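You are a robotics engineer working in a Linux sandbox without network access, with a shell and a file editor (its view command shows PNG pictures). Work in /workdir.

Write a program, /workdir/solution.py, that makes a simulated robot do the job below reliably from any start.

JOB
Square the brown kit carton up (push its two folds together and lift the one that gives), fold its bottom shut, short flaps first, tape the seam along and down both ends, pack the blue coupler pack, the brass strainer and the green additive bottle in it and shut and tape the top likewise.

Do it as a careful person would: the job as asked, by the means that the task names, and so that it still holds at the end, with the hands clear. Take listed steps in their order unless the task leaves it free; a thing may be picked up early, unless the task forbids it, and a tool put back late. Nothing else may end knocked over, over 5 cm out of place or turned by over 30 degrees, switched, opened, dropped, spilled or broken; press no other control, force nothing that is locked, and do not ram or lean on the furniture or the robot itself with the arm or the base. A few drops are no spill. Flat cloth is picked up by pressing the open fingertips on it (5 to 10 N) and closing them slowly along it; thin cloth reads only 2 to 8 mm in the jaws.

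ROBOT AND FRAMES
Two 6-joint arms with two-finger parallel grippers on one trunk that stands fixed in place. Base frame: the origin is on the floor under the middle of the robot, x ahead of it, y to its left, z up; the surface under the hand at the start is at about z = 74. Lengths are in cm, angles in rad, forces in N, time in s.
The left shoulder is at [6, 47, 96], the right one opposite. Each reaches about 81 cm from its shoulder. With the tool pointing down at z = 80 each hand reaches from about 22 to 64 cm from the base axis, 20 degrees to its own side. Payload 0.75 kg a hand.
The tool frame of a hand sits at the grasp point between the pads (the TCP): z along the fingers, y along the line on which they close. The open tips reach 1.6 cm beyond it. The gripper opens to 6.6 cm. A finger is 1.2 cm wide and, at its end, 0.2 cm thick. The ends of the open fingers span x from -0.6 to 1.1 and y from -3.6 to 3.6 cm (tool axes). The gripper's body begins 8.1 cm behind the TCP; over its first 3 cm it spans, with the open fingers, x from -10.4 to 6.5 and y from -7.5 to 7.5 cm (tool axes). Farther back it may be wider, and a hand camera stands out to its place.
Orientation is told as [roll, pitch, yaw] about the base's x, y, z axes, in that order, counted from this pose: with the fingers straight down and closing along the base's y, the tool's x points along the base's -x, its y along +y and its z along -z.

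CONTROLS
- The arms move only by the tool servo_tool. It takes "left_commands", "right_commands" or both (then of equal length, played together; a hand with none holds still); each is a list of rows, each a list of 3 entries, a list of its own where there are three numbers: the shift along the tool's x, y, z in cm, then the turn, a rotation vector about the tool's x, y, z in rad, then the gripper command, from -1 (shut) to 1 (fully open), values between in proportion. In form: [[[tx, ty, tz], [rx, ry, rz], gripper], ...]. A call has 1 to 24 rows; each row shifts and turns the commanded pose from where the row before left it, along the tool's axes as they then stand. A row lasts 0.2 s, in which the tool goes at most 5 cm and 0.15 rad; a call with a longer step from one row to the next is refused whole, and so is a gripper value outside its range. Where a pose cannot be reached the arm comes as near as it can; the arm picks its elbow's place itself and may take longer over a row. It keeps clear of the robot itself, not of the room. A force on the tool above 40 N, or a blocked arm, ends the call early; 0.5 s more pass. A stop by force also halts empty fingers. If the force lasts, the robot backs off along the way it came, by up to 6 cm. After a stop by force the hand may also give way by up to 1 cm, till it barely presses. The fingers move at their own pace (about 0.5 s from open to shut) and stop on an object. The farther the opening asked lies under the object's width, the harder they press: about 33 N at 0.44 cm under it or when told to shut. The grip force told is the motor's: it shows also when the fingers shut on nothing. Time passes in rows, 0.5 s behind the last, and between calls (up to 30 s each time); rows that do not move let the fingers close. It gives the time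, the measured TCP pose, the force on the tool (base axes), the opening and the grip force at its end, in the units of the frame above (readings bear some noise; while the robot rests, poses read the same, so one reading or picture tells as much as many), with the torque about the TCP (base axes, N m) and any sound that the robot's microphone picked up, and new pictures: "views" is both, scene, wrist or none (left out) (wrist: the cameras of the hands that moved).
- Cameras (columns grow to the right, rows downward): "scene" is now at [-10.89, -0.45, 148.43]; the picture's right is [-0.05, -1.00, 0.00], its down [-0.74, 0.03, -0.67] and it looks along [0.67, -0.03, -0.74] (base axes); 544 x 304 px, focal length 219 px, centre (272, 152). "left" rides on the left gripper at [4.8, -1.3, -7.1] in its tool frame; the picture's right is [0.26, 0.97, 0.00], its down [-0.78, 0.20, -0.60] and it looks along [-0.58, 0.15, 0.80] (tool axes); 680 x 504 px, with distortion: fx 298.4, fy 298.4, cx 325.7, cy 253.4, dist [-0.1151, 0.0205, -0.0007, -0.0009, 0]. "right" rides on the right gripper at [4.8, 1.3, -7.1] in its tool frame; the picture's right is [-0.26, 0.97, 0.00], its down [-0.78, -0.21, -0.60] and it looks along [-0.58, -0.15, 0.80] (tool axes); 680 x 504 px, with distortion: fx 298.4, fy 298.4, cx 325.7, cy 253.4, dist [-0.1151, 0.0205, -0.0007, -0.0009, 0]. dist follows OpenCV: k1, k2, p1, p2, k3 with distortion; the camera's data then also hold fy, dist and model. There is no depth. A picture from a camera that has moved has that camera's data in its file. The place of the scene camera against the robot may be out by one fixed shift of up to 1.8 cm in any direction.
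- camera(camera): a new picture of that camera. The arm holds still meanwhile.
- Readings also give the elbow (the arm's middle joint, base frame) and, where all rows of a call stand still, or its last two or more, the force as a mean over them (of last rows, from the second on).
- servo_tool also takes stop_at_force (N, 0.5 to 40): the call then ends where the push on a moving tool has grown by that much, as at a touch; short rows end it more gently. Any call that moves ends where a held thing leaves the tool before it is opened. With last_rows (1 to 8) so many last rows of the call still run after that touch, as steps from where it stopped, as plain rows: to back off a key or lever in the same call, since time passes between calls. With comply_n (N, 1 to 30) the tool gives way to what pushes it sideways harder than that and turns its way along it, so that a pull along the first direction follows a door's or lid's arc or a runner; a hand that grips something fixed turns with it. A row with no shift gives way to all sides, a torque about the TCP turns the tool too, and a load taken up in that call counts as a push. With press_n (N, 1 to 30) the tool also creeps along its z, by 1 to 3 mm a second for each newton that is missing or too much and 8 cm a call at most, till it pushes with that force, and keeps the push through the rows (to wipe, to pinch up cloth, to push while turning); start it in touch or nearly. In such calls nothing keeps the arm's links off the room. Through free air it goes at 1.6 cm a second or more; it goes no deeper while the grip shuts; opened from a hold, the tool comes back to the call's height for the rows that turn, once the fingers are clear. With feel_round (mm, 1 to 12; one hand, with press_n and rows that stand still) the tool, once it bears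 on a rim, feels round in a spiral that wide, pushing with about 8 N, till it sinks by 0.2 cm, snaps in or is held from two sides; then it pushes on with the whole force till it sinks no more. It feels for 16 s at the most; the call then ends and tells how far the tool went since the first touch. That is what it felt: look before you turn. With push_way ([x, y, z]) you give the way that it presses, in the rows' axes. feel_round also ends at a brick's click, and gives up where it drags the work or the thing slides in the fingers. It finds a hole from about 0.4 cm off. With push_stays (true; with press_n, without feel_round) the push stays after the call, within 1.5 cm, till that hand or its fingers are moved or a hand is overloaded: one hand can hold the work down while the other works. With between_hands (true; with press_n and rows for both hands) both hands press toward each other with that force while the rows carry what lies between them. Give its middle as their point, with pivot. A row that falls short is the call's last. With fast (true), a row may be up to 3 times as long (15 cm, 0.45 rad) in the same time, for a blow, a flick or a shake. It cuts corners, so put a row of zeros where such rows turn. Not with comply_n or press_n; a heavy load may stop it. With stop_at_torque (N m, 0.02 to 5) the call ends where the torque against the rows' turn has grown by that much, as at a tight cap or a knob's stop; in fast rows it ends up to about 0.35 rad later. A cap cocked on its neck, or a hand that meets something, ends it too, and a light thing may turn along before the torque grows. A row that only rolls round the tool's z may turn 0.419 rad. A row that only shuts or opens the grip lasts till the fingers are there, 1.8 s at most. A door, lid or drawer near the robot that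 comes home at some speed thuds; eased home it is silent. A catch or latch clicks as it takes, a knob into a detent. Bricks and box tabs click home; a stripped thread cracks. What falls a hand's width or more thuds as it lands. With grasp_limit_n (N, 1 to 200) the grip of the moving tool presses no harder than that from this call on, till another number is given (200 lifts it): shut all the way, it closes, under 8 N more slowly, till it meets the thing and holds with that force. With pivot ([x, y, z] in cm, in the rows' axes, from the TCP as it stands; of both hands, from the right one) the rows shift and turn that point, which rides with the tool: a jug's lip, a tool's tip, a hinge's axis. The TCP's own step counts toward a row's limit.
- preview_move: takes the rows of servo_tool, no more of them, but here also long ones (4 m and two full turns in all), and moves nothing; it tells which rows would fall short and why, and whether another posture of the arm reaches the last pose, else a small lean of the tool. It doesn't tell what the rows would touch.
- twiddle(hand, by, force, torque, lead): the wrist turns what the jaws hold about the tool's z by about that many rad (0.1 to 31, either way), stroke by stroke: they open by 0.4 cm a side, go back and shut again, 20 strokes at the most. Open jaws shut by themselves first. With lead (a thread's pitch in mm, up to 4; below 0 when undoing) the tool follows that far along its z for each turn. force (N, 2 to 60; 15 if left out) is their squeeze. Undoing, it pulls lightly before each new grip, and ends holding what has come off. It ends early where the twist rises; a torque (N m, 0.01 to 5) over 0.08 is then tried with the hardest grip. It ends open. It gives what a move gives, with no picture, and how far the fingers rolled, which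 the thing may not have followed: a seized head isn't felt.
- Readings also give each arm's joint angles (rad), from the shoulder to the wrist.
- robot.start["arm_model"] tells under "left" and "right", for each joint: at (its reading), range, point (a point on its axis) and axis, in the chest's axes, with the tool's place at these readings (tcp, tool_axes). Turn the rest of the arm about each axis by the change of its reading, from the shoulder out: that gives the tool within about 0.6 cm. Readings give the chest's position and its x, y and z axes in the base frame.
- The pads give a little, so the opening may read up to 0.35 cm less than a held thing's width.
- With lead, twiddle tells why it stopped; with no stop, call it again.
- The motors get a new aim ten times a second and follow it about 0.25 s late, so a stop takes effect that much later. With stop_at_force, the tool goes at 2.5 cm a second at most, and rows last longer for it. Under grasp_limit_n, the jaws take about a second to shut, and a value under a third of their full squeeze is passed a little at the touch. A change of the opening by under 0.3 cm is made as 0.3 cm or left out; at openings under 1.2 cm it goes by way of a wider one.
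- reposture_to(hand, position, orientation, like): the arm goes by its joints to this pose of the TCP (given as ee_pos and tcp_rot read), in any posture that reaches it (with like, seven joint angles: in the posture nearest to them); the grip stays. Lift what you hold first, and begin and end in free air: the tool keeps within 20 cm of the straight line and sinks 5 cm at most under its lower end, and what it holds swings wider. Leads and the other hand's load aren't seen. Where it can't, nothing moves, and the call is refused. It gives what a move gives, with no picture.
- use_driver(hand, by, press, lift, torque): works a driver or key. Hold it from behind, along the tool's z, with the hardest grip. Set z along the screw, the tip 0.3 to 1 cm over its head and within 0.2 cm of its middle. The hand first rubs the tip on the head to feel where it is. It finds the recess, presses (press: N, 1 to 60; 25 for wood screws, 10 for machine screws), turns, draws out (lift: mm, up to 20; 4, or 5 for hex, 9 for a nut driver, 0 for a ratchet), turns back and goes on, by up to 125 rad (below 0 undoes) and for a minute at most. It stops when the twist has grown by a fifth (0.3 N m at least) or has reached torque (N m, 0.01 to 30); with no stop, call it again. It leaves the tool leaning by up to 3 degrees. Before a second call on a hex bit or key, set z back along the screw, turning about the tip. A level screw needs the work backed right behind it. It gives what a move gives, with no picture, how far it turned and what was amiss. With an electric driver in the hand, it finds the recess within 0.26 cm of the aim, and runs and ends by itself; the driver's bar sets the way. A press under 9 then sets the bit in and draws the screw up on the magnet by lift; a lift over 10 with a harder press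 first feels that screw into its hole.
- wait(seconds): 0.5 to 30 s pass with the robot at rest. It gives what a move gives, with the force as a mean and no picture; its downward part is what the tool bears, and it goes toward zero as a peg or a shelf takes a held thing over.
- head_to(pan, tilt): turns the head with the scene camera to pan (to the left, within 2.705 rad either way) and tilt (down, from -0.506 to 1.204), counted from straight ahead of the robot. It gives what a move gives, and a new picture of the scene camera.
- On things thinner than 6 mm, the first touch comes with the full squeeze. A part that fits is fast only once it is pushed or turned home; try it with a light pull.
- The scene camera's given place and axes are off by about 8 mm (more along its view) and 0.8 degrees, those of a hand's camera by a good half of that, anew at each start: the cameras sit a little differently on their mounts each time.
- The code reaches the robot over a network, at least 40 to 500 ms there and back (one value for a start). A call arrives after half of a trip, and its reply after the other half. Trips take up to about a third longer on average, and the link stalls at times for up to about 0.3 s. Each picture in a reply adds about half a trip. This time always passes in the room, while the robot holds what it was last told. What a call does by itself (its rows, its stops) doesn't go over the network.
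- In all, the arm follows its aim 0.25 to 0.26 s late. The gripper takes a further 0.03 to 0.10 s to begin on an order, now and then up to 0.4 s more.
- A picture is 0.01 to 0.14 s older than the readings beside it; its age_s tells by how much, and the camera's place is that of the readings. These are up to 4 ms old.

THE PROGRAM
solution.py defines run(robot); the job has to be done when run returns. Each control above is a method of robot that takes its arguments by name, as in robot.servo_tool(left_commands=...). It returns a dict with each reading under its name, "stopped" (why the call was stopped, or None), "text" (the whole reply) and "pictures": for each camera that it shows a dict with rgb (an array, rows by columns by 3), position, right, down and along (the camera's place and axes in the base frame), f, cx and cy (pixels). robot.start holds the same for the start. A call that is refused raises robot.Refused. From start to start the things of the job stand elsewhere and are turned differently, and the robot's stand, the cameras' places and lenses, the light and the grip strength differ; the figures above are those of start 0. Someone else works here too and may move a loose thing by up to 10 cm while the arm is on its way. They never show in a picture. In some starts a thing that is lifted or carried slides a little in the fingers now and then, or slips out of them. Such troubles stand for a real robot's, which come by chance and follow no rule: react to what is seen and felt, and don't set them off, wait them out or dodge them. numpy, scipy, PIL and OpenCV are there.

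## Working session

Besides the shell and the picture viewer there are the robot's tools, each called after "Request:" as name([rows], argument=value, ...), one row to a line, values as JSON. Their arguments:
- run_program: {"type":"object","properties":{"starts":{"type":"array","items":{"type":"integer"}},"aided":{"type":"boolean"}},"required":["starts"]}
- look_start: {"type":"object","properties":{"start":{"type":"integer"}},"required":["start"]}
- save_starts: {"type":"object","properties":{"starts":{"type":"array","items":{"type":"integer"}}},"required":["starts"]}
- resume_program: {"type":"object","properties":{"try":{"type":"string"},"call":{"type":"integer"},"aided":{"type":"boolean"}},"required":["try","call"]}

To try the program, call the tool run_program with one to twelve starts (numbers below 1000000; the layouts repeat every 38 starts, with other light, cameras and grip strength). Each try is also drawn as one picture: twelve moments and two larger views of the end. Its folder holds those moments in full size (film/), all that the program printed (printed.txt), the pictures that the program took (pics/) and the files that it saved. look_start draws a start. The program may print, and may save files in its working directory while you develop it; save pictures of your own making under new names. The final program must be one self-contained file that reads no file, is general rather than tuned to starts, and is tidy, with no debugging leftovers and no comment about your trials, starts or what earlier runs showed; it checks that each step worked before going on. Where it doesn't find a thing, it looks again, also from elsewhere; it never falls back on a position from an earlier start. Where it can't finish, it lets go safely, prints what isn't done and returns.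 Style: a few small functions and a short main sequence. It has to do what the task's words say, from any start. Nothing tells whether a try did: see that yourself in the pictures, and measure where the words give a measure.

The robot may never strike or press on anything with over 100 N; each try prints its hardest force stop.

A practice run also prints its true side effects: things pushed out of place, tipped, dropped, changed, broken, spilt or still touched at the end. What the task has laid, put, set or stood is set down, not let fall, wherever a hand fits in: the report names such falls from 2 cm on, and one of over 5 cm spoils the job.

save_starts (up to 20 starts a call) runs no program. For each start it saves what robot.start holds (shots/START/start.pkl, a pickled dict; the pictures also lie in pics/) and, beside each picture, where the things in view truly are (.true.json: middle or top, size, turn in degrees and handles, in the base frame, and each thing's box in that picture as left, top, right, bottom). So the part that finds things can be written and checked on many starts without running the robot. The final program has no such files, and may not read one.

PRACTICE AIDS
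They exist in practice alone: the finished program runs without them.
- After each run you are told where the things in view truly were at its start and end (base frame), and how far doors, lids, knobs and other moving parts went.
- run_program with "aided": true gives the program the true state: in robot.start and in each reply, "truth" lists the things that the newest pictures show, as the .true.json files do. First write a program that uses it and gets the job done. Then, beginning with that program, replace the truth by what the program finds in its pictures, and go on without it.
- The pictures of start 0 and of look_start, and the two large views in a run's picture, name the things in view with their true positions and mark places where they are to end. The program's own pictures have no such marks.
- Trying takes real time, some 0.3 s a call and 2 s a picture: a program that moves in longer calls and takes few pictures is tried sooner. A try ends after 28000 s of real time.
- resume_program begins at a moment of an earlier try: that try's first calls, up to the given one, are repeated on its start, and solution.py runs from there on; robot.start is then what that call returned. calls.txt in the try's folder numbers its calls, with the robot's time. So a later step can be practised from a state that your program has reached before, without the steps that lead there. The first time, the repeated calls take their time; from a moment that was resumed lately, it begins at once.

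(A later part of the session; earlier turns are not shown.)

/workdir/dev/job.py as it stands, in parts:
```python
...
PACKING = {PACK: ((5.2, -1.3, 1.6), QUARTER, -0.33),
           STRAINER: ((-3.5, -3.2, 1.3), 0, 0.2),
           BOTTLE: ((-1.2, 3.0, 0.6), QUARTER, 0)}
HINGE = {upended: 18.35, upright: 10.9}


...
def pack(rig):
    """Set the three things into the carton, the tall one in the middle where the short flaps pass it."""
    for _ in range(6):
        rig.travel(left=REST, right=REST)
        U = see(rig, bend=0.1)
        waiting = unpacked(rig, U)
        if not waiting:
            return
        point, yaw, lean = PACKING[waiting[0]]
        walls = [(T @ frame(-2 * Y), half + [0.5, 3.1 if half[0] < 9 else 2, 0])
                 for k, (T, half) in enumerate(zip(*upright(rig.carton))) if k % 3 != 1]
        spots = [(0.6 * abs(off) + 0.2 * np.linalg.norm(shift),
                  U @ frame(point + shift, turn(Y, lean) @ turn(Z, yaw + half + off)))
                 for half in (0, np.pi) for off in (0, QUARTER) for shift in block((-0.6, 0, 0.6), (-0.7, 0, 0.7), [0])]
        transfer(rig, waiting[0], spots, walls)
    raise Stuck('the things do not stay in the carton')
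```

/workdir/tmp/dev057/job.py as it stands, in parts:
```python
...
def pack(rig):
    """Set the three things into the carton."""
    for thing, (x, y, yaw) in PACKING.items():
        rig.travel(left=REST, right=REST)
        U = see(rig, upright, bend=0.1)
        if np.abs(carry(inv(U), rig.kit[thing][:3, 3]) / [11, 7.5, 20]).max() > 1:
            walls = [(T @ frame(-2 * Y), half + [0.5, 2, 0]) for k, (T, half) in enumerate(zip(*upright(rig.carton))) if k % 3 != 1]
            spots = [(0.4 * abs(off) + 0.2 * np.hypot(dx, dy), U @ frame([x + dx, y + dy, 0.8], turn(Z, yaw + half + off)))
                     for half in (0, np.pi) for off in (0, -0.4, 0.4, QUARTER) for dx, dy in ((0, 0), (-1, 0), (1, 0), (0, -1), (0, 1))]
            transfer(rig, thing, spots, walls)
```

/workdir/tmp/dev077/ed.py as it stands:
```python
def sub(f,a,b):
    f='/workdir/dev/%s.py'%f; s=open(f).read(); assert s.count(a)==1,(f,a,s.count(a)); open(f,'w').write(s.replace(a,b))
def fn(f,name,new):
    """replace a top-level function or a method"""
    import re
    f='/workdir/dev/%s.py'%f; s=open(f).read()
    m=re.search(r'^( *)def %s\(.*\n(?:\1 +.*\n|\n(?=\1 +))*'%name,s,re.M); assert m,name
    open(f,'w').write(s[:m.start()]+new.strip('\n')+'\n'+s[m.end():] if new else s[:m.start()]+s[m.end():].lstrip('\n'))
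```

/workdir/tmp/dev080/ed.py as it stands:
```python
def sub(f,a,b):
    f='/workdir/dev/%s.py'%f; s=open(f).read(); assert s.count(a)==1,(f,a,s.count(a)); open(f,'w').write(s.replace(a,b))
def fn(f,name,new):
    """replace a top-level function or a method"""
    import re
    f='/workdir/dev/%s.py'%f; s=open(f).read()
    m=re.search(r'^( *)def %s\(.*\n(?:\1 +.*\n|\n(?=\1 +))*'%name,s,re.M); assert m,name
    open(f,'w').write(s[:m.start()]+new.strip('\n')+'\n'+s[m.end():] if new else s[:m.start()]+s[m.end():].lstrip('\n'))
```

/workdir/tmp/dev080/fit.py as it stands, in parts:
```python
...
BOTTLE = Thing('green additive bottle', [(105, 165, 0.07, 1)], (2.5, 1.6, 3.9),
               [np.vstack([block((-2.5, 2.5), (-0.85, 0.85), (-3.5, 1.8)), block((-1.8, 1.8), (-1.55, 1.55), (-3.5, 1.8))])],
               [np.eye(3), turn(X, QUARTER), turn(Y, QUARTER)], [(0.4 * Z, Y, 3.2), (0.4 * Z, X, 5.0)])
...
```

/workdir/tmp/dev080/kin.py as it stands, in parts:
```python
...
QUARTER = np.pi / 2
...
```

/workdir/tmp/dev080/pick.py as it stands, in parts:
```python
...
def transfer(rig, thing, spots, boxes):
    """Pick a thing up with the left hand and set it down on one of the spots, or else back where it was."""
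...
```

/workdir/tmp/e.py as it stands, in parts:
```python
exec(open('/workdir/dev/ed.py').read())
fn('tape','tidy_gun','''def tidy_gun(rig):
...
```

```bash
cd /workdir && python - <<'E'
exec(open('dev/ed.py').read())
sub('job',"""           BOTTLE: ((-1.2, 3.0, 0.6), QUARTER, 0)}
""","""           BOTTLE: ((-1.2, 3.0, 0.6), QUARTER, 0)}
BOTTLE_LYING = ((-3.2, 3.0, 1.2), 0, 0.2)
""")
sub('job',"""        point, yaw, lean = PACKING[waiting[0]]
""","""        thing = waiting[0]
        point, yaw, lean = BOTTLE_LYING if thing is BOTTLE and rig.kit[thing][2, 2] < 0.8 else PACKING[thing]
""")
sub('job',"transfer(rig, waiting[0], spots, walls)","transfer(rig, thing, spots, walls)")
E
cp -r dev tmp/dev083; cat dev/pick.py; cat dev/tape.py
```

```text
# ---------------------------------------------------------------- picking and placing

PLATE = (frame([0, 0, 80]), (19, 60, 5))
LOOKOUTS = [('left', (30, 28, 110), (45, 22)), ('left', (34, 10, 112), (48, 0)), ('left', (40, 16, 110), (26, 8)),
            ('right', (30, -48, 110), (44, -52))]


def search(rig, thing):
    """Frame of a thing on the table, from the scene camera or else from a hand's."""
    seen = best_sighting(rig, [rig.look('scene')], thing)
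    for hand, eye, aim in LOOKOUTS:
        if not seen:
            rig.travel(views='both', **{'left': REST, 'right': REST, hand: [gaze(hand, eye, (*aim, TABLE), 0)]})
            seen = best_sighting(rig, rig.views(), thing)
    if not seen:
        raise Stuck('the %s is not to be seen' % thing.name)
    return seen.frame


def best_sighting(rig, views, thing):
    boards = rig.shape and rig.shape(rig.carton)
    sightings = (find_thing(view, thing, boards=boards, last=rig.kit.get(thing)) for view in views)
    return min(filter(None, sightings), key=lambda s: s.misfit, default=None)


def hand_points(opening):
    """Points all over the hand, in its tool frame."""
    taper = [(z, min((1.6 - z) / 5.6, 1)) for z in np.arange(1.6, -8, -0.8)]
    half = np.vstack([block((-0.25 - 2.45 * k, 0.8 + 1.9 * k), [opening / 2 + 0.2 + 2.1 * k], [z]) for z, k in taper] + [
        block((-1.6, 1.6), np.arange(0.5, 7.6), (-8, -9.9)), block(np.arange(2.4, 6.5), [2.2], (-7.2, -9.2)),
        block(np.arange(-11, -2), [2.2], (-9.8, -13.6)), block((-2.5, 2.5), [2.5], np.arange(-21, -10))])
    return np.vstack([half, half * [1, -1, 1]])


def thing_points(thing):
    return block(*[np.linspace(-h, h, 5) for h in thing.half])


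def room(points, boxes):
    """The least distance of the points from the boxes."""
    frames, halves = (np.array(v) for v in zip(*boxes))
    return (np.abs((points - frames[:, None, :3, 3]) @ frames[:, :3, :3]) - halves[:, None]).max(2).min()


def squeeze(points, boxes):
    """A cost that grows as the points near the boxes."""
    return 3 * np.exp(-2 * room(points, boxes))


def grasps(thing, T):
    """Ways to take a thing that lies at T, the plainest first: awkwardness, tool frame and width."""
    found = []
    for point, axis, width in thing.grips:
        closing = T[:3, :3] @ axis
        if abs(closing[2]) < 0.1:
            for side, pitch, roll in itertools.product((-1, 1), np.linspace(-0.64, 0.64, 9), np.linspace(-0.24, 0.24, 5)):
                G = tool(carry(T, point), -Z, side * closing) @ frame(0, turn(X, roll) @ turn(Y, pitch)) @ frame(0.75 * Z - TIP)
                lift = max(TABLE + 0.45 - carry(G, HULL)[:, 2].min(), 0)
                if lift < 0.7:
                    found.append((0.1 * np.linalg.norm(point) + 4 * abs(roll) + 0.6 * pitch ** 2, frame(lift * Z) @ G, width))
    return sorted(found, key=lambda g: g[0])


def effort(way, points, boxes):
    """The cost of a way to the left hand, and the turn of its wrist at the start."""
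    joints = np.array([(postures('left', T) or [HIGH])[0] for T in way])
    if (joints[:, 2:] < [0.55, -2, 0.2, -2.8]).any() or (joints[:, 2:] > [3, 2, 2, 2.8]).any():
        return np.inf, 0
    return squeeze(np.vstack([carry(T, points) for T in way]), boxes), joints[0] @ [1, 0, 0, -1, 0, -1]


def plan_transfer(thing, T, spots, boxes, near):
    """The best tool frames to take a thing at T and to set it on one of the spots, and its width; or None."""
    rest = resting(thing, max(thing.rests, key=lambda R: R[2] @ T[2, :3]))
    places = [(worse + squeeze(carry(spot @ rest, thing_points(thing)), boxes), spot @ rest) for worse, spot in spots]
    best = 9, None
    for awkward, G, width in grasps(thing, T):
        taking, wrist = effort([G, G @ frame(-9 * Z)], hand_points(6.6), boxes)
        taking += awkward + 0.2 * max(carry(G, HULL)[:, 0].max() - max(58, T[0, 3] + 3), 0) * (T[1, 3] < 30)
        taking += 0.04 * np.linalg.norm((G - near)[:3, :3])
        for worse, P in places:
            if taking + worse < best[0]:
                down = P @ inv(T) @ G
                setting, turned = effort([down] + [eased('left', frame(h * Z) @ down) for h in (5, 11)],
                                         hand_points(min(width + 1.2, 6.6)), boxes)
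                cost = taking + worse + setting + 0.05 * abs(turned - wrist)
                if cost < best[0] and abs(turned - wrist) < 2.6:
                    best = cost, (G, down, width)
    return best[1]


def drag(rig, starts, shift):
    """Press the open fingertips of one or both hands on a thing and slide it over the table."""
    def over(T, height):
        return {h: eased(h, frame(height * Z) @ T @ start) for h, start in starts.items()}
    still = np.eye(4)
    rig.grip.update(dict.fromkeys(starts, 1))
    rig.travel(**{h: [over(still, 8)[h], over(still, 0)[h], over(shift, 0)[h]] for h in starts})
    rig.move(speed=10, **over(still, 0.6))
    rig.move(speed=1.5, push=dict.fromkeys(starts, -9 * Z), **over(still, 0))
    rig.move(speed=7, rest=1, **over(shift, 0))
    rig.move(speed=3, push=dict.fromkeys(starts, 0 * Z), **over(shift, 1))
    rig.move(**over(shift, 10))


def hover(rig, thing, spots, boxes):
    """Hold the left hand over a thing till its own camera sees it where the plan has it."""
    rig.grip['left'], fresh, searched = 1, False, False
    for _ in range(7):
        T = rig.kit[thing]
        plan = plan_transfer(thing, T, spots, boxes, rig.target('left'))
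        if plan is None:
            toward = unit((SHOULDER['left'] - T[:3, 3]) * [1, 1, 0])
            drag(rig, {'left': tips(T[:3, 3] + (T[2, 3] - TABLE) * Z, -Z, toward)}, frame(7 * toward))
            rig.kit[thing], fresh, searched = frame(7 * toward) @ T, False, False
            continue
        above = plan[0] @ frame(-9 * Z)
        if fresh and np.linalg.norm((above - rig.target('left'))[:3] * [5, 5, 5, 1]) < 3:
            return plan
        rig.travel(views='wrist', left=rig.solve('left', above, postures('left', above)[0]))
        fresh = best_sighting(rig, rig.views(), thing)
        if fresh:
            rig.kit[thing] = fresh.frame
        elif searched:
            return plan
        else:
            rig.travel(left=REST)
            rig.kit[thing], searched = search(rig, thing), True
    raise Stuck('the hand finds no way to the %s' % thing.name)


def way_over(start, end, points, boxes):
    """Tool frames from over the start to over the end, just high enough to pass the boxes."""
    level = [blend(start, end, t) for t in np.linspace(0, 1, 13)]
    lifts = [1 + max([1.5] + [h for h in range(3, 22, 2) if room(carry(frame(h * Z) @ T, points), boxes) < 2]) for T in level]
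    lifts = np.maximum.accumulate(np.maximum(lifts, lifts[1:] + [0]))
    ups = [frame(h * Z) @ T for h, T in zip(lifts, level)] + [frame(h * Z) @ end for h in np.linspace(lifts[-1], 2.5, 4)]
    return [eased('left', T, 59.3) for T in ups]


def lower(rig, stops):
    """Take the left hand down through its stops, as long as it meets nothing."""
    for stop in stops:
        if stop is stops[-1]:
            rig.trim('left')
        rig.move(speed=4 if stop is stops[-1] else 8, rest=1, left=stop)
        if rig.lag('left')[2] > 0.9:
            raise Stuck('the hand meets something on its way down')


def transfer(rig, thing, spots, boxes):
    """Pick a thing up with the left hand and set it down on one of the spots, or else back where it was."""
    def held():
        return abs(rig.width('left') - width) < 0.9
    boxes = boxes + [PLATE] + [(T, other.half) for other, T in rig.kit.items() if other is not thing]
    G, down, width = hover(rig, thing, spots, boxes)
    rig.move(speed=10, rest=1, views='wrist', left=[G @ frame(-8 * Z), G @ frame(-3.5 * Z)])
    if not in_place(rig.views()[0], thing, rig.kit[thing]):
        raise Stuck('the %s has been moved' % thing.name)
    lower(rig, [G])
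    rig.jaws(force=13, left=0)
    if not held():
        rig.jaws(left=6.6)
        raise Stuck('the %s was not grasped' % thing.name)
    inside = inv(G) @ rig.kit[thing]
    way = way_over(G, down, np.vstack([hand_points(width), carry(inside, thing_points(thing))]), boxes)
    try:
        rig.move(speed=14, left=way[:-3])
        lower(rig, way[-3:] + [down])
    except Stuck:
        if held():
            rig.move(speed=10, left=way_over(G, rig.target('left'), hand_points(6.6) + 4 * Z, boxes)[::-1])
            lower(rig, [G])
            rig.jaws(left=6.6)
            raise
    if not held():
        raise Stuck('the %s slipped out of the hand' % thing.name)
    rig.jaws(left=min(width + 1.1, 6.6))
    rig.kit[thing] = down @ inside
    rig.move(speed=10, left=way[:-5:-1] + [eased('left', frame(max(way[-4][2, 3] - down[2, 3], 8) * Z) @ down)])


# ---------------------------------------------------------------- taping

ROLLER = np.array([13.75, -5.1, 0])
HUB = np.array([3.3, 0.85, 2.3])
RED_EDGES = np.array([[x, y, 1.4 * s, 0, 0, s] for x in np.linspace(-14.5, -11, 4) for y, s in ((-2.5, -1), (-0.9, 1))]
                     + [[-15.2, -0.8, z, -0.8, 0.6, 0] for z in (-0.6, 0, 0.6)]
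                     + [[3.3 + 3.6 * c, 0.85 + 3.6 * s, 2.65, 1.8 * c, 1.8 * s, 0] for c, s in COMPASS.T[::2]])
TAPE_EDGES = np.array([[x, 12.7 - 1.127 * x, 2.4 * s, 0, 0, s] for x in (12, 13, 14, 14.8) for s in (-1, 1)])


def handle(tilt=0.68, twist=0.0):
    """The tool frame on the tape gun's handle, in the gun's frame."""
    return frame([-4.9, -1.65, -0.9], turn(X, twist)) @ tool(0, [np.sin(tilt), 0, -np.cos(tilt)], -Y)


def over_gun(rig, G):
    """Joint vector over a gun that lies at G, and the grasp on it, twisted a little where the wrist is at its end."""
    for twist in (0, 0.03, -0.03, 0.06, -0.06, 0.1, -0.1):
        way = [frame(7.5 * Z) @ G @ handle(0.86, twist), G @ handle(twist=twist)]
        joints = np.array([rig.solve('right', T, (postures('right', T) or [REST])[0]) for T in way])
        if np.abs(joints[:, 3]).max() < 3.02 and np.ptp(joints[:, 3]) < 1.5:
            return joints[0], way[1]
    raise Stuck('the tape gun lies out of reach')


def hold(rig, H):
    """Note how the right hand holds the gun: its tool frame in the gun's frame, or None."""
    rig.held = H
    rig.load['right'] = [] if H is None else [(carry(inv(H), [3.3, 0, 0]), 4.2 * Z)]
    rig.point['right'] = TIP if H is None else carry(inv(H), ROLLER)
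    rig.hull['right'] = HULL if H is None else np.vstack([HULL, carry(inv(H), block((-15.5, 4, 15.5), (-6.3, 4), (-3, 3)))])


def take_gun(rig, G):
    """Grasp the gun that lies near G by its handle, once the hand's camera sees it where it is aimed at."""
    rig.grip['right'] = 1
    for _ in range(4):
        rig.travel(views='wrist', right=over_gun(rig, G)[0])
        seen, before = find_thing(rig.views()[0], GUN) or find_thing(rig.look('scene'), GUN), G
        if not seen:
            raise Stuck('the tape gun is not in its place')
        G = seen.frame
        if np.abs((G - before)[:2] * [8, 8, 8, 1]).max() < 1.5:
            break
    above, grasp = over_gun(rig, G)
    rig.move(speed=8, rest=1, right=[above, grasp])
    rig.trim('right')
    rig.jaws(right=3.4)
    rig.jaws(right=0)
    if not 1.6 < rig.width('right') < 2.8:
        raise Stuck('the tape gun was not grasped')
    hold(rig, handle())
    rig.move(speed=6, right=above)


def put_gun_back(rig):
    above, grasp = over_gun(rig, rig.home)
    rig.travel(speed=14, right=above)
    rig.move(speed=6, rest=1, right=frame(0.2 * Z) @ grasp)
    hold(rig, None)
    rig.jaws(right=6.6)
    rig.move(speed=12, right=above)


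def tidy_gun(rig):
    """See that the gun lies where it was found; if not, slide it there by its hub and swing its handle round."""
    for _ in range(9):
        rig.travel(left=REST, right=REST)
        G = search(rig, GUN)
        hub, way, yaw = carry(G, HUB), carry(rig.home - G, HUB), place_of(inv(G) @ rig.home)[2]
        if np.linalg.norm(way) > (3 if abs(yaw) < 0.25 else 8):
            drag(rig, {'right': tips(hub, 0.47 * X - Z, -X)}, frame(way))
        elif abs(yaw) >= 0.25:
            swing = frame(hub, turn(Z, np.sign(yaw) * min(abs(yaw) + 0.15, 1))) @ frame(-hub)
            drag(rig, {'right': G @ tips([-10, -1.65, -0.5], -Z, -np.copysign(X, G[0, 0]))}, swing)
        else:
            return
    raise Stuck('the tape gun is not back in its place')


def measure_grip(rig):
    """See from the edges of its handle, hub and tape how the upright gun sits in the hand: pitched, slid and sunk."""
    def contrast(edges, hue):
        image = view.vivid * ((view.hue + 30) % 360 < hue + 30)
        inner, outer = ((edges[:, :3] + s * edges[:, 3:]) @ guns[:, :3, :3].transpose(0, 2, 1) + guns[:, None, :3, 3]
                        for s in (-0.45, 0.45))
        return np.nan_to_num(sample(image, view.pixels(inner)) - sample(image, view.pixels(outer))).sum(1)
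    view = rig.look('scene')
    slips = block(np.linspace(-0.4, 0.4, 55), np.linspace(-3, 1.5, 19), np.linspace(-1.6, 1.6, 17))
    guns = rig.pose('right') @ inv([frame([slid, 0, sunk]) @ handle(0.68 + pitch) for pitch, slid, sunk in slips])
    score = contrast(RED_EDGES, 17) + contrast(TAPE_EDGES, 50) - np.abs(slips) @ [0.7, 0.03, 0.2]
    if score.max() < 1.4:
        raise Stuck('the tape gun sits badly in the hand')
    pitch, slid, sunk = slips[score.argmax()]
    hold(rig, frame([slid * (abs(slid) > 1.1), 0, sunk]) @ handle(0.68 + pitch))


def seam(rig):
    """The frame on the middle of the seam that is up."""
    return on_table(*rig.carton[:3]) @ frame((HINGE[rig.shape] + 0.55) * Z)


def gun_at(rig, along, z, tilt, yaw=0.0):
    """The tool frame that has the gun's roller at a place by the seam, its handle tilted ahead by so many degrees."""
    a, sag = np.radians(tilt), 0.013 * tilt - 0.15
    G = seam(rig) @ frame([along, sag, z], turn(Z, yaw)) @ tool(0, -Y, [np.cos(a), 0, np.sin(a)]) @ frame(-ROLLER)
    return eased('right', G @ rig.held, 59.8, rig.point['right'])


def roll(rig, stops, push=(0, 0, 0), speed=3.5):
    """Take the gun through its stops; gives what was heard: tape rips as it is laid and snaps as it is cut."""
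    rig.move(speed=speed, rest=1, push={'right': seam(rig)[:3, :3] @ push}, right=[gun_at(rig, *stop) for stop in stops])
    return rig.heard


def feel(rig, way, level):
    """Correct how far the roller stands out of the hand: it presses one way on a face at a known level."""
    S = seam(rig)
    beyond = carry(inv(S) @ rig.pose('right'), rig.point['right']) @ way - level
    gun = inv(S) @ rig.target('right') @ inv(rig.held)
    hold(rig, frame(beyond * way @ gun[:3, :3]) @ rig.held)


def lay(rig, start, end, push, speed):
    """Roll from one stop to the next under a push. Till the tape is heard to take,
    go over that stretch again, pressing harder and a little to either side."""
    def stroke(push):
        roll(rig, [start], push, speed)
        heard = roll(rig, [end], push, speed)
        if np.linalg.norm(np.cross(rig.lag('right'), seam(rig)[:3, :3] @ unit(push))) > 2:
            raise Stuck('the roller is caught')
        return 'rip' in heard
    if stroke(push):
        return True
    grip, off = rig.held, -0.8 * unit(push)[[0, 2, 1]]
    for shift in (-0.9, 0.9, -1.8, 1.8, 0):
        roll(rig, [end + off])
        hold(rig, frame(shift * Z) @ grip)
        roll(rig, [start + off])
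        if stroke(1.35 * push):
            return True
    return False


def start_strip(rig):
    """Stick the tape to the far wall and roll it up onto the seam, passing the edge without pressing."""
    shown = gun_at(rig, 16, 1, 0, yaw=-0.35)
    rig.travel(speed=14, right=rig.solve('right', shown, postures('right', shown)[0]))
    measure_grip(rig)
    roll(rig, [(14.8, -5.3, -3)], speed=7)
    roll(rig, [(13.5, -5.3, -3)])
    if not all(lay(rig, (12.5, a, -3), (12.5, b, -3), -8 * X, 1.5) for a, b in ((-4.6, -2.5), (-2.5, -0.3))):
        raise Stuck('the tape does not stick to the end wall')
    roll(rig, [(13, 0.2, -3)], speed=1.5)
    roll(rig, [(12.8, 2.7, 3), (9.4, 2.7, 6)])
    if not lay(rig, (9.15, 1, 8), (6.5, 1, 8), -7 * Z, 2.5):
        raise Stuck('the tape does not stick to the seam')
    feel(rig, -Z, -1.3)
    lay(rig, (6.5, 1, 8), (4, 1, 8), -7 * Z, 3)


def finish_strip(rig):
    """Roll on along the seam, pass the edge without pressing, and roll down the near wall."""
    stops = [(4, 1, 8), (-1.5, 1.1, 15), (-6.5, 1.1, 30), (-11.4, 1.1, 46)]
    for start, end in zip(stops, stops[1:]):
        lay(rig, start, end, -7 * Z, 4)
    roll(rig, [(-12.2, 1.4, 48)], speed=2)
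    roll(rig, [(-14.8, 1.5, 56), (-14.8, -1.3, 68), (-14.1, -1.3, 68)], speed=4)
    for along in (-13.4, -12.5, -12.5):
        roll(rig, [(along, -1.2, 68)], 6 * X, 1.5)
        feel(rig, X, -12.15)
    lay(rig, (-12.5, -2.3, 67), (-12.5, -5.1, 64), 6 * X, 1.5)


def cut_strip(rig):
    """Rock the gun back onto its blade, harder and harder, till the tape is heard to part."""
    for k, (z, tilt) in enumerate(((-5, 50), (-4.8, 43), (-4.5, 37), (-3.8, 37), (-3.5, 50), (-3.2, 38), (-3, 28))):
        clear = max(2.55 * np.cos(np.radians(tilt)) - np.sin(np.radians(tilt)) - 1.2, 0)
        if roll(rig, [(-12.5 - clear, z, tilt)], (5 + 0.5 * k) * X).endswith('snap'):
            return
    raise Stuck('the tape was not cut')


def lift_gun(rig):
    """Draw the gun off the carton: out from the wall that it is at, up, and away to the right."""
    G = inv(seam(rig)) @ rig.target('right') @ inv(rig.held)
    (along, across, z), tilt = carry(G, ROLLER), np.degrees(np.arctan2(G[0, 0], -G[2, 0]))
    if abs(across) < 10:
        along = 16 * np.sign(along) if z < 0.5 else along
        roll(rig, [(along, z + 1, tilt)])
        away = gun_at(rig, along, 21.5 - HINGE[rig.shape], min(tilt, 30))
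        rig.move(speed=12, right=[away, frame([3, -32, 0]) @ away])


def bear_down(rig, T):
    """Press the left hand on the long flaps at T, and follow them as far as they give."""
    for _ in range(3):
        rig.move(speed=1, rest=1, push={'left': -13 * Z}, left=T)
        if rig.lag('left')[2] > -0.12:
            break
        T = frame(max(rig.lag('left')[2], -0.4) * Z) @ T


def tape(rig):
    """Lay a strip of tape while the left hand holds the long flaps down and makes way for the gun."""
    holding = rig.target('left')
    take_gun(rig, rig.home)
    bear_down(rig, holding)
    see(rig)
    start_strip(rig)
    aside = seam(rig) @ tips([-1, 6.5, 0], [0, -0.75, -1], -Z)
    rig.move(speed=7, push={'left': 0 * Z}, left=[frame(2 * Z) @ rig.target('left'), frame(2 * Z) @ aside, aside])
    rig.move(rest=1, push={'left': -18 * Z}, left=aside)
    finish_strip(rig)
    cut_strip(rig)
    lift_gun(rig)
    rig.move(speed=3, push={'left': 0 * Z}, left=frame(Z) @ aside)
    rig.move(left=[frame(3 * Z) @ aside, frame([0, 8, 8]) @ aside])
    put_gun_back(rig)


def band(view, U, points):
    """How far off the seam the tape passes each of the points; not a number where none is seen."""
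    across = np.arange(-6.5, 6.51, 0.25)
    vivid = sample(view.vivid, view.pixels(carry(U, points[:, None] + across[:, None] * Y)))
    middles = across[12:-12]
    windows = np.abs(across - middles[:, None]) < 2.4
    contrast = vivid @ (windows / windows.sum(1)[:, None] - ~windows / (~windows).sum(1)[:, None]).T
    return np.where(contrast.max(1) > 0.05, middles[contrast.argmax(1)], np.nan)


def taped(rig):
    """See whether the tape covers the seam and runs down both end walls."""
    rig.travel(left=REST, right=REST)
    see(rig, bend=0.1)
    S, tail = seam(rig), block([11.4], [0], (-1.5, -3, -4.7))
    front = band(rig.look('scene'), S, np.vstack([block(np.linspace(-10.2, 10.2, 12), [0], [0]), tail * [-1, 1, 1]]))
    rig.travel(views='wrist', right=[gaze('right', carry(S, [22, -12, 15]), carry(S, [11, 0, -3]), 2.0)])
    back = band(rig.views()[0], S, tail * [1, 1, 0.9])
    rig.travel(right=REST)
    return (np.abs(front) < 1.9).all() and (np.abs(back) < 2.8).all()


def shut(rig):
    """Fold the end of the carton that is up, short flaps first, and tape it."""
    tidy_gun(rig)
    long_flaps = rig.carton[4::2]
    if long_flaps.min() > 1.4 and taped(rig):
        return
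    if long_flaps.max() < 0.35:
        fold_short(rig)
    elif astray(rig):
        bring_back(rig)
    fold_long(rig)
    tape(rig)
    tidy_gun(rig)
    if not taped(rig):
        raise Stuck('the tape does not cover the seam and both ends')


# ---------------------------------------------------------------- the job

STEPS = (('finding the carton', calibrate, ()),
         ('making room for the carton', make_room, ()),
         ('squaring it up', square_up, (tube,)),
         ('standing it bottom up', stand_up, (tube, upended)),
         ('shutting and taping its bottom', shut, (upended,)),
         ('turning it over', turn_over, (upended, upright)),
         ('spreading its top flaps', spread_flaps, (upright,)),
         ('packing the three things', pack, (upright,)),
         ('shutting and taping its top', shut, (upright,)))


def let_go(rig):
    """Lay down what the hands hold, draw them back and take them out of the way."""
    rig.anchor(*SIDE)
    careful = suppress(Stuck, rig.robot.Refused)
    for _ in range(3):
        with careful:
            if rig.held is not None and rig.width('right') > 1.5:
                lift_gun(rig)
                put_gun_back(rig)
    hold(rig, None)
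    for hand in SIDE:
        with careful:
            if rig.grip[hand] == -1 and rig.width(hand) > 1.5:
                low = frame((TABLE + 3 - rig.target(hand)[2, 3]) * Z) @ rig.target(hand)
                rig.attempt(speed=3, stop_at_force=15, **{hand: eased(hand, low)})
        with careful:
            rig.jaws(**{hand: 6.6})
            rig.move(speed=8, **{hand: eased(hand, rig.target(hand) @ frame(-7 * Z))})
    with careful:
        rig.travel(left=REST, right=REST)


def persist(rig, step, shapes):
    """Do a step; after a failure, look at the carton anew and try again."""
    for again in range(4):
        try:
            if again and rig.shape in shapes:
                see(rig, *[(shape, angles) for shape in shapes for angles in FORMS[shape]], bend=0.2)
            step(rig)
            return True
        except (Stuck, rig.robot.Refused) as trouble:
            print('Trouble: %s.' % trouble)
            let_go(rig)
    return False


def run(robot):
    rig = Rig(robot)
    for k, (_, step, shapes) in enumerate(STEPS):
        if not persist(rig, step, shapes):
            print('Not done: %s.' % ', '.join(name for name, _, _ in STEPS[k:]))
            return
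    print('The carton is packed and taped.')
```

```bash
cd /workdir && ./mk main && python -c "import ast;ast.parse(open('solution.py').read())"
```

```text
(no output)
```

Request:
run_program(starts=[206,207,212,220,223,224,225,226,227,228,229,230], aided=true)

```text
start 206: the program ran to its end; ended at 1155 s after 492 calls; force stops 0; side effects: none; picture: runs/083_start206/film.png
truly, at the start (base frame, cm): brown kit carton middle [50.2, -11.0, 74.2], turned -88.0 degrees; blue coupler pack middle [35.2, 5.9, 75.7], turned -16.0 degrees; brown kit carton inside top [45.3, -11.2, 81.8], turned -88.0 degrees; brass strainer middle [51.6, 32.6, 75.2], turned -65.0 degrees; green additive bottle middle [57.0, 24.3, 77.9], turned -177.0 degrees; brown kit carton front bottom flap middle [40.8, -11.3, 74.2], turned to 0.0 degrees (shut 90.0, open 0.0); brown kit carton left bottom flap middle [41.1, -7.8, 74.8], turned to 0.0 degrees (shut 90.0, open 0.0); brown kit carton back bottom flap middle [41.4, -26.3, 75.1], turned to 0.0 degrees (shut 90.0, open 0.0); brown kit carton left wall middle [50.1, -7.5, 74.8], turned to 2.0 degrees (shut 90.0, open 0.0); brown kit carton back wall middle [50.7, -26.0, 75.1], turned to 178.0 degrees (shut 90.0, open 0.0); brown kit carton front top flap middle [59.6, -10.7, 74.2], turned to 0.0 degrees (shut 90.0, open 0.0); brown kit carton left top flap middle [59.1, -7.2, 74.8], turned to 0.0 degrees (shut 90.0, open 0.0); brown kit carton back top flap middle [60.1, -25.6, 75.1], turned to 0.0 degrees (shut 90.0, open 0.0); red tape gun middle [46.4, -43.8, 76.9], turned 5.0 degrees
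truly, at the end (base frame, cm): brown kit carton middle [36.7, -12.6, 79.7], turned 152.0 degrees; blue coupler pack middle [43.5, -9.0, 76.4], turned -116.0 degrees; brown kit carton inside top [40.3, -5.8, 74.8], turned 152.0 degrees; brass strainer middle [35.2, -5.9, 75.8], turned -25.0 degrees; green additive bottle middle [40.2, -1.8, 78.3], turned -116.0 degrees; red tape gun middle [47.8, -44.0, 76.9], turned 7.0 degrees; brown kit carton front top flap middle [38.5, -9.2, 85.3], turned to 90.3 degrees (shut 90.0, open 0.0); brown kit carton left top flap middle [46.5, -9.2, 84.4], turned to 98.0 degrees (shut 90.0, open 0.0); brown kit carton left wall middle [49.9, -10.8, 79.7], turned to 87.4 degrees (shut 90.0, open 0.0)
truly, parts that move: brown kit carton front bottom flap turns from 90 (shut) to 0 (open) degrees: 0 at the start, 0 to 90.5 on the way, 90 at the end; brown kit carton left bottom flap turns from 90 (shut) to 0 (open) degrees: 0 at the start, 0 to 163.5 on the way, 89.7 at the end; brown kit carton back bottom flap turns from 90 (shut) to 0 (open) degrees: 0 at the start, 0 to 90.5 on the way, 90 at the end; brown kit carton left wall turns from 90 (shut) to 0 (open) degrees: 2 at the start, 2 to 135 on the way, 87.4 at the end; brown kit carton back wall turns from 90 (shut) to 0 (open) degrees: 178 at the start, 45 to 178 on the way, 92.6 at the end; brown kit carton front top flap turns from 90 (shut) to 0 (open) degrees: 0 at the start, -100.1 to 90.5 on the way, 90.3 at the end; brown kit carton left top flap turns from 90 (shut) to 0 (open) degrees: 0 at the start, 0 to 162.7 on the way, 98 at the end; brown kit carton back top flap turns from 90 (shut) to 0 (open) degrees: 0 at the start, -96.3 to 90.5 on the way, 90.4 at the end
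[1@11] [2@67] [3@100] [4@117] [5@204] [6@222] [7@231] [8@294] Trouble: the tape was not cut.
  at 401 ['shut:1587', 'tape:1547']
[end@492]
band 0.0 0.25 [ 0.  0.  0.  0.  0.  0.  0.  0.  0.  0.  0.  0. nan nan nan] 0.25 0.25 0.25

start 207: the program ran to its end; ended at 908 s after 391 calls; force stops 0; side effects: none; picture: runs/083_start207/film.png
truly, at the start (base frame, cm): brown kit carton middle [50.9, -18.9, 74.2], turned -68.0 degrees; blue coupler pack middle [49.8, 19.0, 75.7], turned 82.0 degrees; brown kit carton inside top [46.3, -20.8, 81.8], turned -68.0 degrees; brass strainer middle [44.6, 0.1, 75.2], turned -58.0 degrees; green additive bottle middle [32.7, -7.4, 77.9], turned -50.0 degrees; brown kit carton back bottom flap middle [47.8, -36.3, 75.1], turned to 0.0 degrees (shut 90.0, open 0.0); brown kit carton back wall middle [56.5, -32.8, 75.1], turned to 178.0 degrees (shut 90.0, open 0.0); brown kit carton left bottom flap middle [41.2, -19.0, 74.8], turned to 0.0 degrees (shut 90.0, open 0.0); brown kit carton left wall middle [49.6, -15.6, 74.8], turned to 2.0 degrees (shut 90.0, open 0.0); brown kit carton front bottom flap middle [42.2, -22.4, 74.2], turned to 0.0 degrees (shut 90.0, open 0.0); red tape gun middle [46.4, -63.8, 76.9], turned 5.0 degrees; brown kit carton left top flap middle [57.9, -12.3, 74.8], turned to 0.0 degrees (shut 90.0, open 0.0); brown kit carton back top flap middle [65.2, -29.3, 75.1], turned to 0.0 degrees (shut 90.0, open 0.0); brown kit carton front top flap middle [59.6, -15.4, 74.2], turned to 0.0 degrees (shut 90.0, open 0.0)
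truly, at the end (base frame, cm): brown kit carton middle [34.4, -12.3, 79.7], turned 153.0 degrees; blue coupler pack middle [41.4, -8.5, 76.4], turned 62.0 degrees; brown kit carton inside top [37.9, -5.4, 74.8], turned 153.0 degrees; brass strainer middle [33.2, -6.3, 75.8], turned -25.0 degrees; green additive bottle middle [37.9, -2.0, 78.2], turned 64.0 degrees; red tape gun middle [47.2, -64.8, 76.9], turned 6.0 degrees; brown kit carton front top flap middle [36.1, -8.9, 85.3], turned to 90.5 degrees (shut 90.0, open 0.0); brown kit carton left top flap middle [44.1, -8.8, 84.4], turned to 98.4 degrees (shut 90.0, open 0.0); brown kit carton left wall middle [47.6, -10.3, 79.7], turned to 87.4 degrees (shut 90.0, open 0.0)
truly, parts that move: brown kit carton back bottom flap turns from 90 (shut) to 0 (open) degrees: 0 at the start, 0 to 90.5 on the way, 90 at the end; brown kit carton back wall turns from 90 (shut) to 0 (open) degrees: 178 at the start, 45 to 178 on the way, 92.6 at the end; brown kit carton left bottom flap turns from 90 (shut) to 0 (open) degrees: 0 at the start, 0 to 166.4 on the way, 89.7 at the end; brown kit carton left wall turns from 90 (shut) to 0 (open) degrees: 2 at the start, 2 to 135 on the way, 87.4 at the end; brown kit carton front bottom flap turns from 90 (shut) to 0 (open) degrees: 0 at the start, 0 to 90.6 on the way, 90 at the end; brown kit carton left top flap turns from 90 (shut) to 0 (open) degrees: 0 at the start, 0 to 169.8 on the way, 98.4 at the end; brown kit carton back top flap turns from 90 (shut) to 0 (open) degrees: 0 at the start, -96.4 to 90.5 on the way, 90.5 at the end; brown kit carton front top flap turns from 90 (shut) to 0 (open) degrees: 0 at the start, -99.1 to 90.5 on the way, 90.5 at the end
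[1@11] [2@61] [3@102] [4@119] [5@207] [6@225] [7@234] [8@300] [end@391]
band 0.25 0.25 0.0 0.0

start 212: the program ran to its end; ended at 1143 s after 539 calls; force stops 0; side effects: none; picture: runs/083_start212/film.png
truly, at the start (base frame, cm): brown kit carton middle [33.0, -0.5, 74.2], turned -83.0 degrees; blue coupler pack middle [57.0, 26.9, 75.7], turned -142.0 degrees; brown kit carton inside top [28.0, -1.0, 81.8], turned -83.0 degrees; brass strainer middle [35.5, 17.8, 75.2], turned 127.0 degrees; green additive bottle middle [49.9, 9.3, 77.9], turned 59.0 degrees; brown kit carton back wall middle [34.7, -15.3, 75.1], turned to 178.0 degrees (shut 90.0, open 0.0); brown kit carton back bottom flap middle [25.4, -16.4, 75.1], turned to 0.0 degrees (shut 90.0, open 0.0); brown kit carton back top flap middle [44.0, -14.3, 75.1], turned to 0.0 degrees (shut 90.0, open 0.0); brown kit carton left wall middle [32.6, 3.0, 74.8], turned to 2.0 degrees (shut 90.0, open 0.0); brown kit carton front bottom flap middle [23.6, -1.5, 74.2], turned to 0.0 degrees (shut 90.0, open 0.0); brown kit carton front top flap middle [42.3, 0.6, 74.2], turned to 0.0 degrees (shut 90.0, open 0.0); brown kit carton left bottom flap middle [23.6, 2.0, 74.8], turned to 0.0 degrees (shut 90.0, open 0.0); brown kit carton left top flap middle [41.5, 4.1, 74.8], turned to 0.0 degrees (shut 90.0, open 0.0); red tape gun middle [41.4, -43.8, 76.9], turned 5.0 degrees
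truly, at the end (base frame, cm): brown kit carton middle [31.0, -10.6, 79.7], turned 153.0 degrees; blue coupler pack middle [37.7, -7.0, 76.4], turned -117.0 degrees; brown kit carton inside top [34.5, -3.8, 74.8], turned 153.0 degrees; brass strainer middle [29.7, -5.2, 75.8], turned 156.0 degrees; green additive bottle middle [33.6, -0.7, 78.5], turned -29.0 degrees; red tape gun middle [42.2, -43.2, 76.9], turned 6.0 degrees; brown kit carton front top flap middle [32.7, -7.2, 85.3], turned to 90.6 degrees (shut 90.0, open 0.0); brown kit carton left top flap middle [40.8, -7.2, 84.0], turned to 103.1 degrees (shut 90.0, open 0.0); brown kit carton left wall middle [44.2, -8.8, 79.7], turned to 87.5 degrees (shut 90.0, open 0.0)
truly, parts that move: brown kit carton back wall turns from 90 (shut) to 0 (open) degrees: 178 at the start, 45 to 178 on the way, 92.5 at the end; brown kit carton back bottom flap turns from 90 (shut) to 0 (open) degrees: 0 at the start, 0 to 90.4 on the way, 90 at the end; brown kit carton back top flap turns from 90 (shut) to 0 (open) degrees: 0 at the start, -93.2 to 90.5 on the way, 90.5 at the end; brown kit carton left wall turns from 90 (shut) to 0 (open) degrees: 2 at the start, 2 to 135 on the way, 87.5 at the end; brown kit carton front bottom flap turns from 90 (shut) to 0 (open) degrees: 0 at the start, 0 to 90.4 on the way, 90 at the end; brown kit carton front top flap turns from 90 (shut) to 0 (open) degrees: 0 at the start, -99.5 to 90.7 on the way, 90.6 at the end; brown kit carton left bottom flap turns from 90 (shut) to 0 (open) degrees: 0 at the start, 0 to 158.9 on the way, 89.7 at the end; brown kit carton left top flap turns from 90 (shut) to 0 (open) degrees: 0 at the start, 0 to 172 on the way, 103.1 at the end
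[1@11] [2@62] [3@96] [4@113] [5@203] [6@221] [7@230] Trouble: the blue coupler pack has been moved.
  at 238 ['pack:1329']
[8@309] Trouble: the roller is caught.
  at 373 ['shut:1587', 'tape:1542', 'start_strip:1488', 'lay:1465']
  MSG 386 right hand out of reach, approached as far as the arm can row 5 (row 5: the arm would meet the robot's body; short by 0.6 cm and 0.0 rad)
Trouble: the roller is caught.
  at 437 ['shut:1587', 'tape:1542', 'start_strip:1488', 'lay:1465']
  MSG 450 right hand out of reach, approached as far as the arm can row 5 (row 5: the arm would meet the robot's body; short by 0.4 cm and 0.0 rad)
Trouble: the roller is caught.
  at 501 ['shut:1587', 'tape:1542', 'start_strip:1488', 'lay:1465']
  MSG 514 right hand out of reach, approached as far as the arm can row 5 (row 5: the arm would meet the robot's body; short by 0.6 cm and 0.0 rad)
  MSG 528 right hand out of reach, approached as far as the arm can row 23 (row 23: the arm would meet the robot's body; short by 0.6 cm and 0.017 rad)
Trouble: an arm was stopped on its way.
  at 530 ['shut:1585', 'bring_back:1261', 'carry_by_sides:1249', 'approach:1012', 'travel:473']
  MSG 536 right hand out of reach, approached as far as the arm can row 1 (row 1: the arm would meet the robot's body; short by 1.2 cm and 0.017 rad)
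GAVE UP
band 0.25 0.0 [  nan   nan   nan   nan   nan   nan   nan   nan   nan   nan   nan -0.25   nan   nan   nan] 0.25 [  nan   nan   nan   nan   nan   nan   nan   nan   nan   nan   nan -0.25   nan   nan   nan] 0.25 [  nan   nan   nan   nan   nan   nan   nan   nan   nan   nan   nan  0.     nan   nan -0.25] 0.25

start 220: the program ran to its end; ended at 882 s after 441 calls; force stops 0; side effects: none; picture: runs/083_start220/film.png
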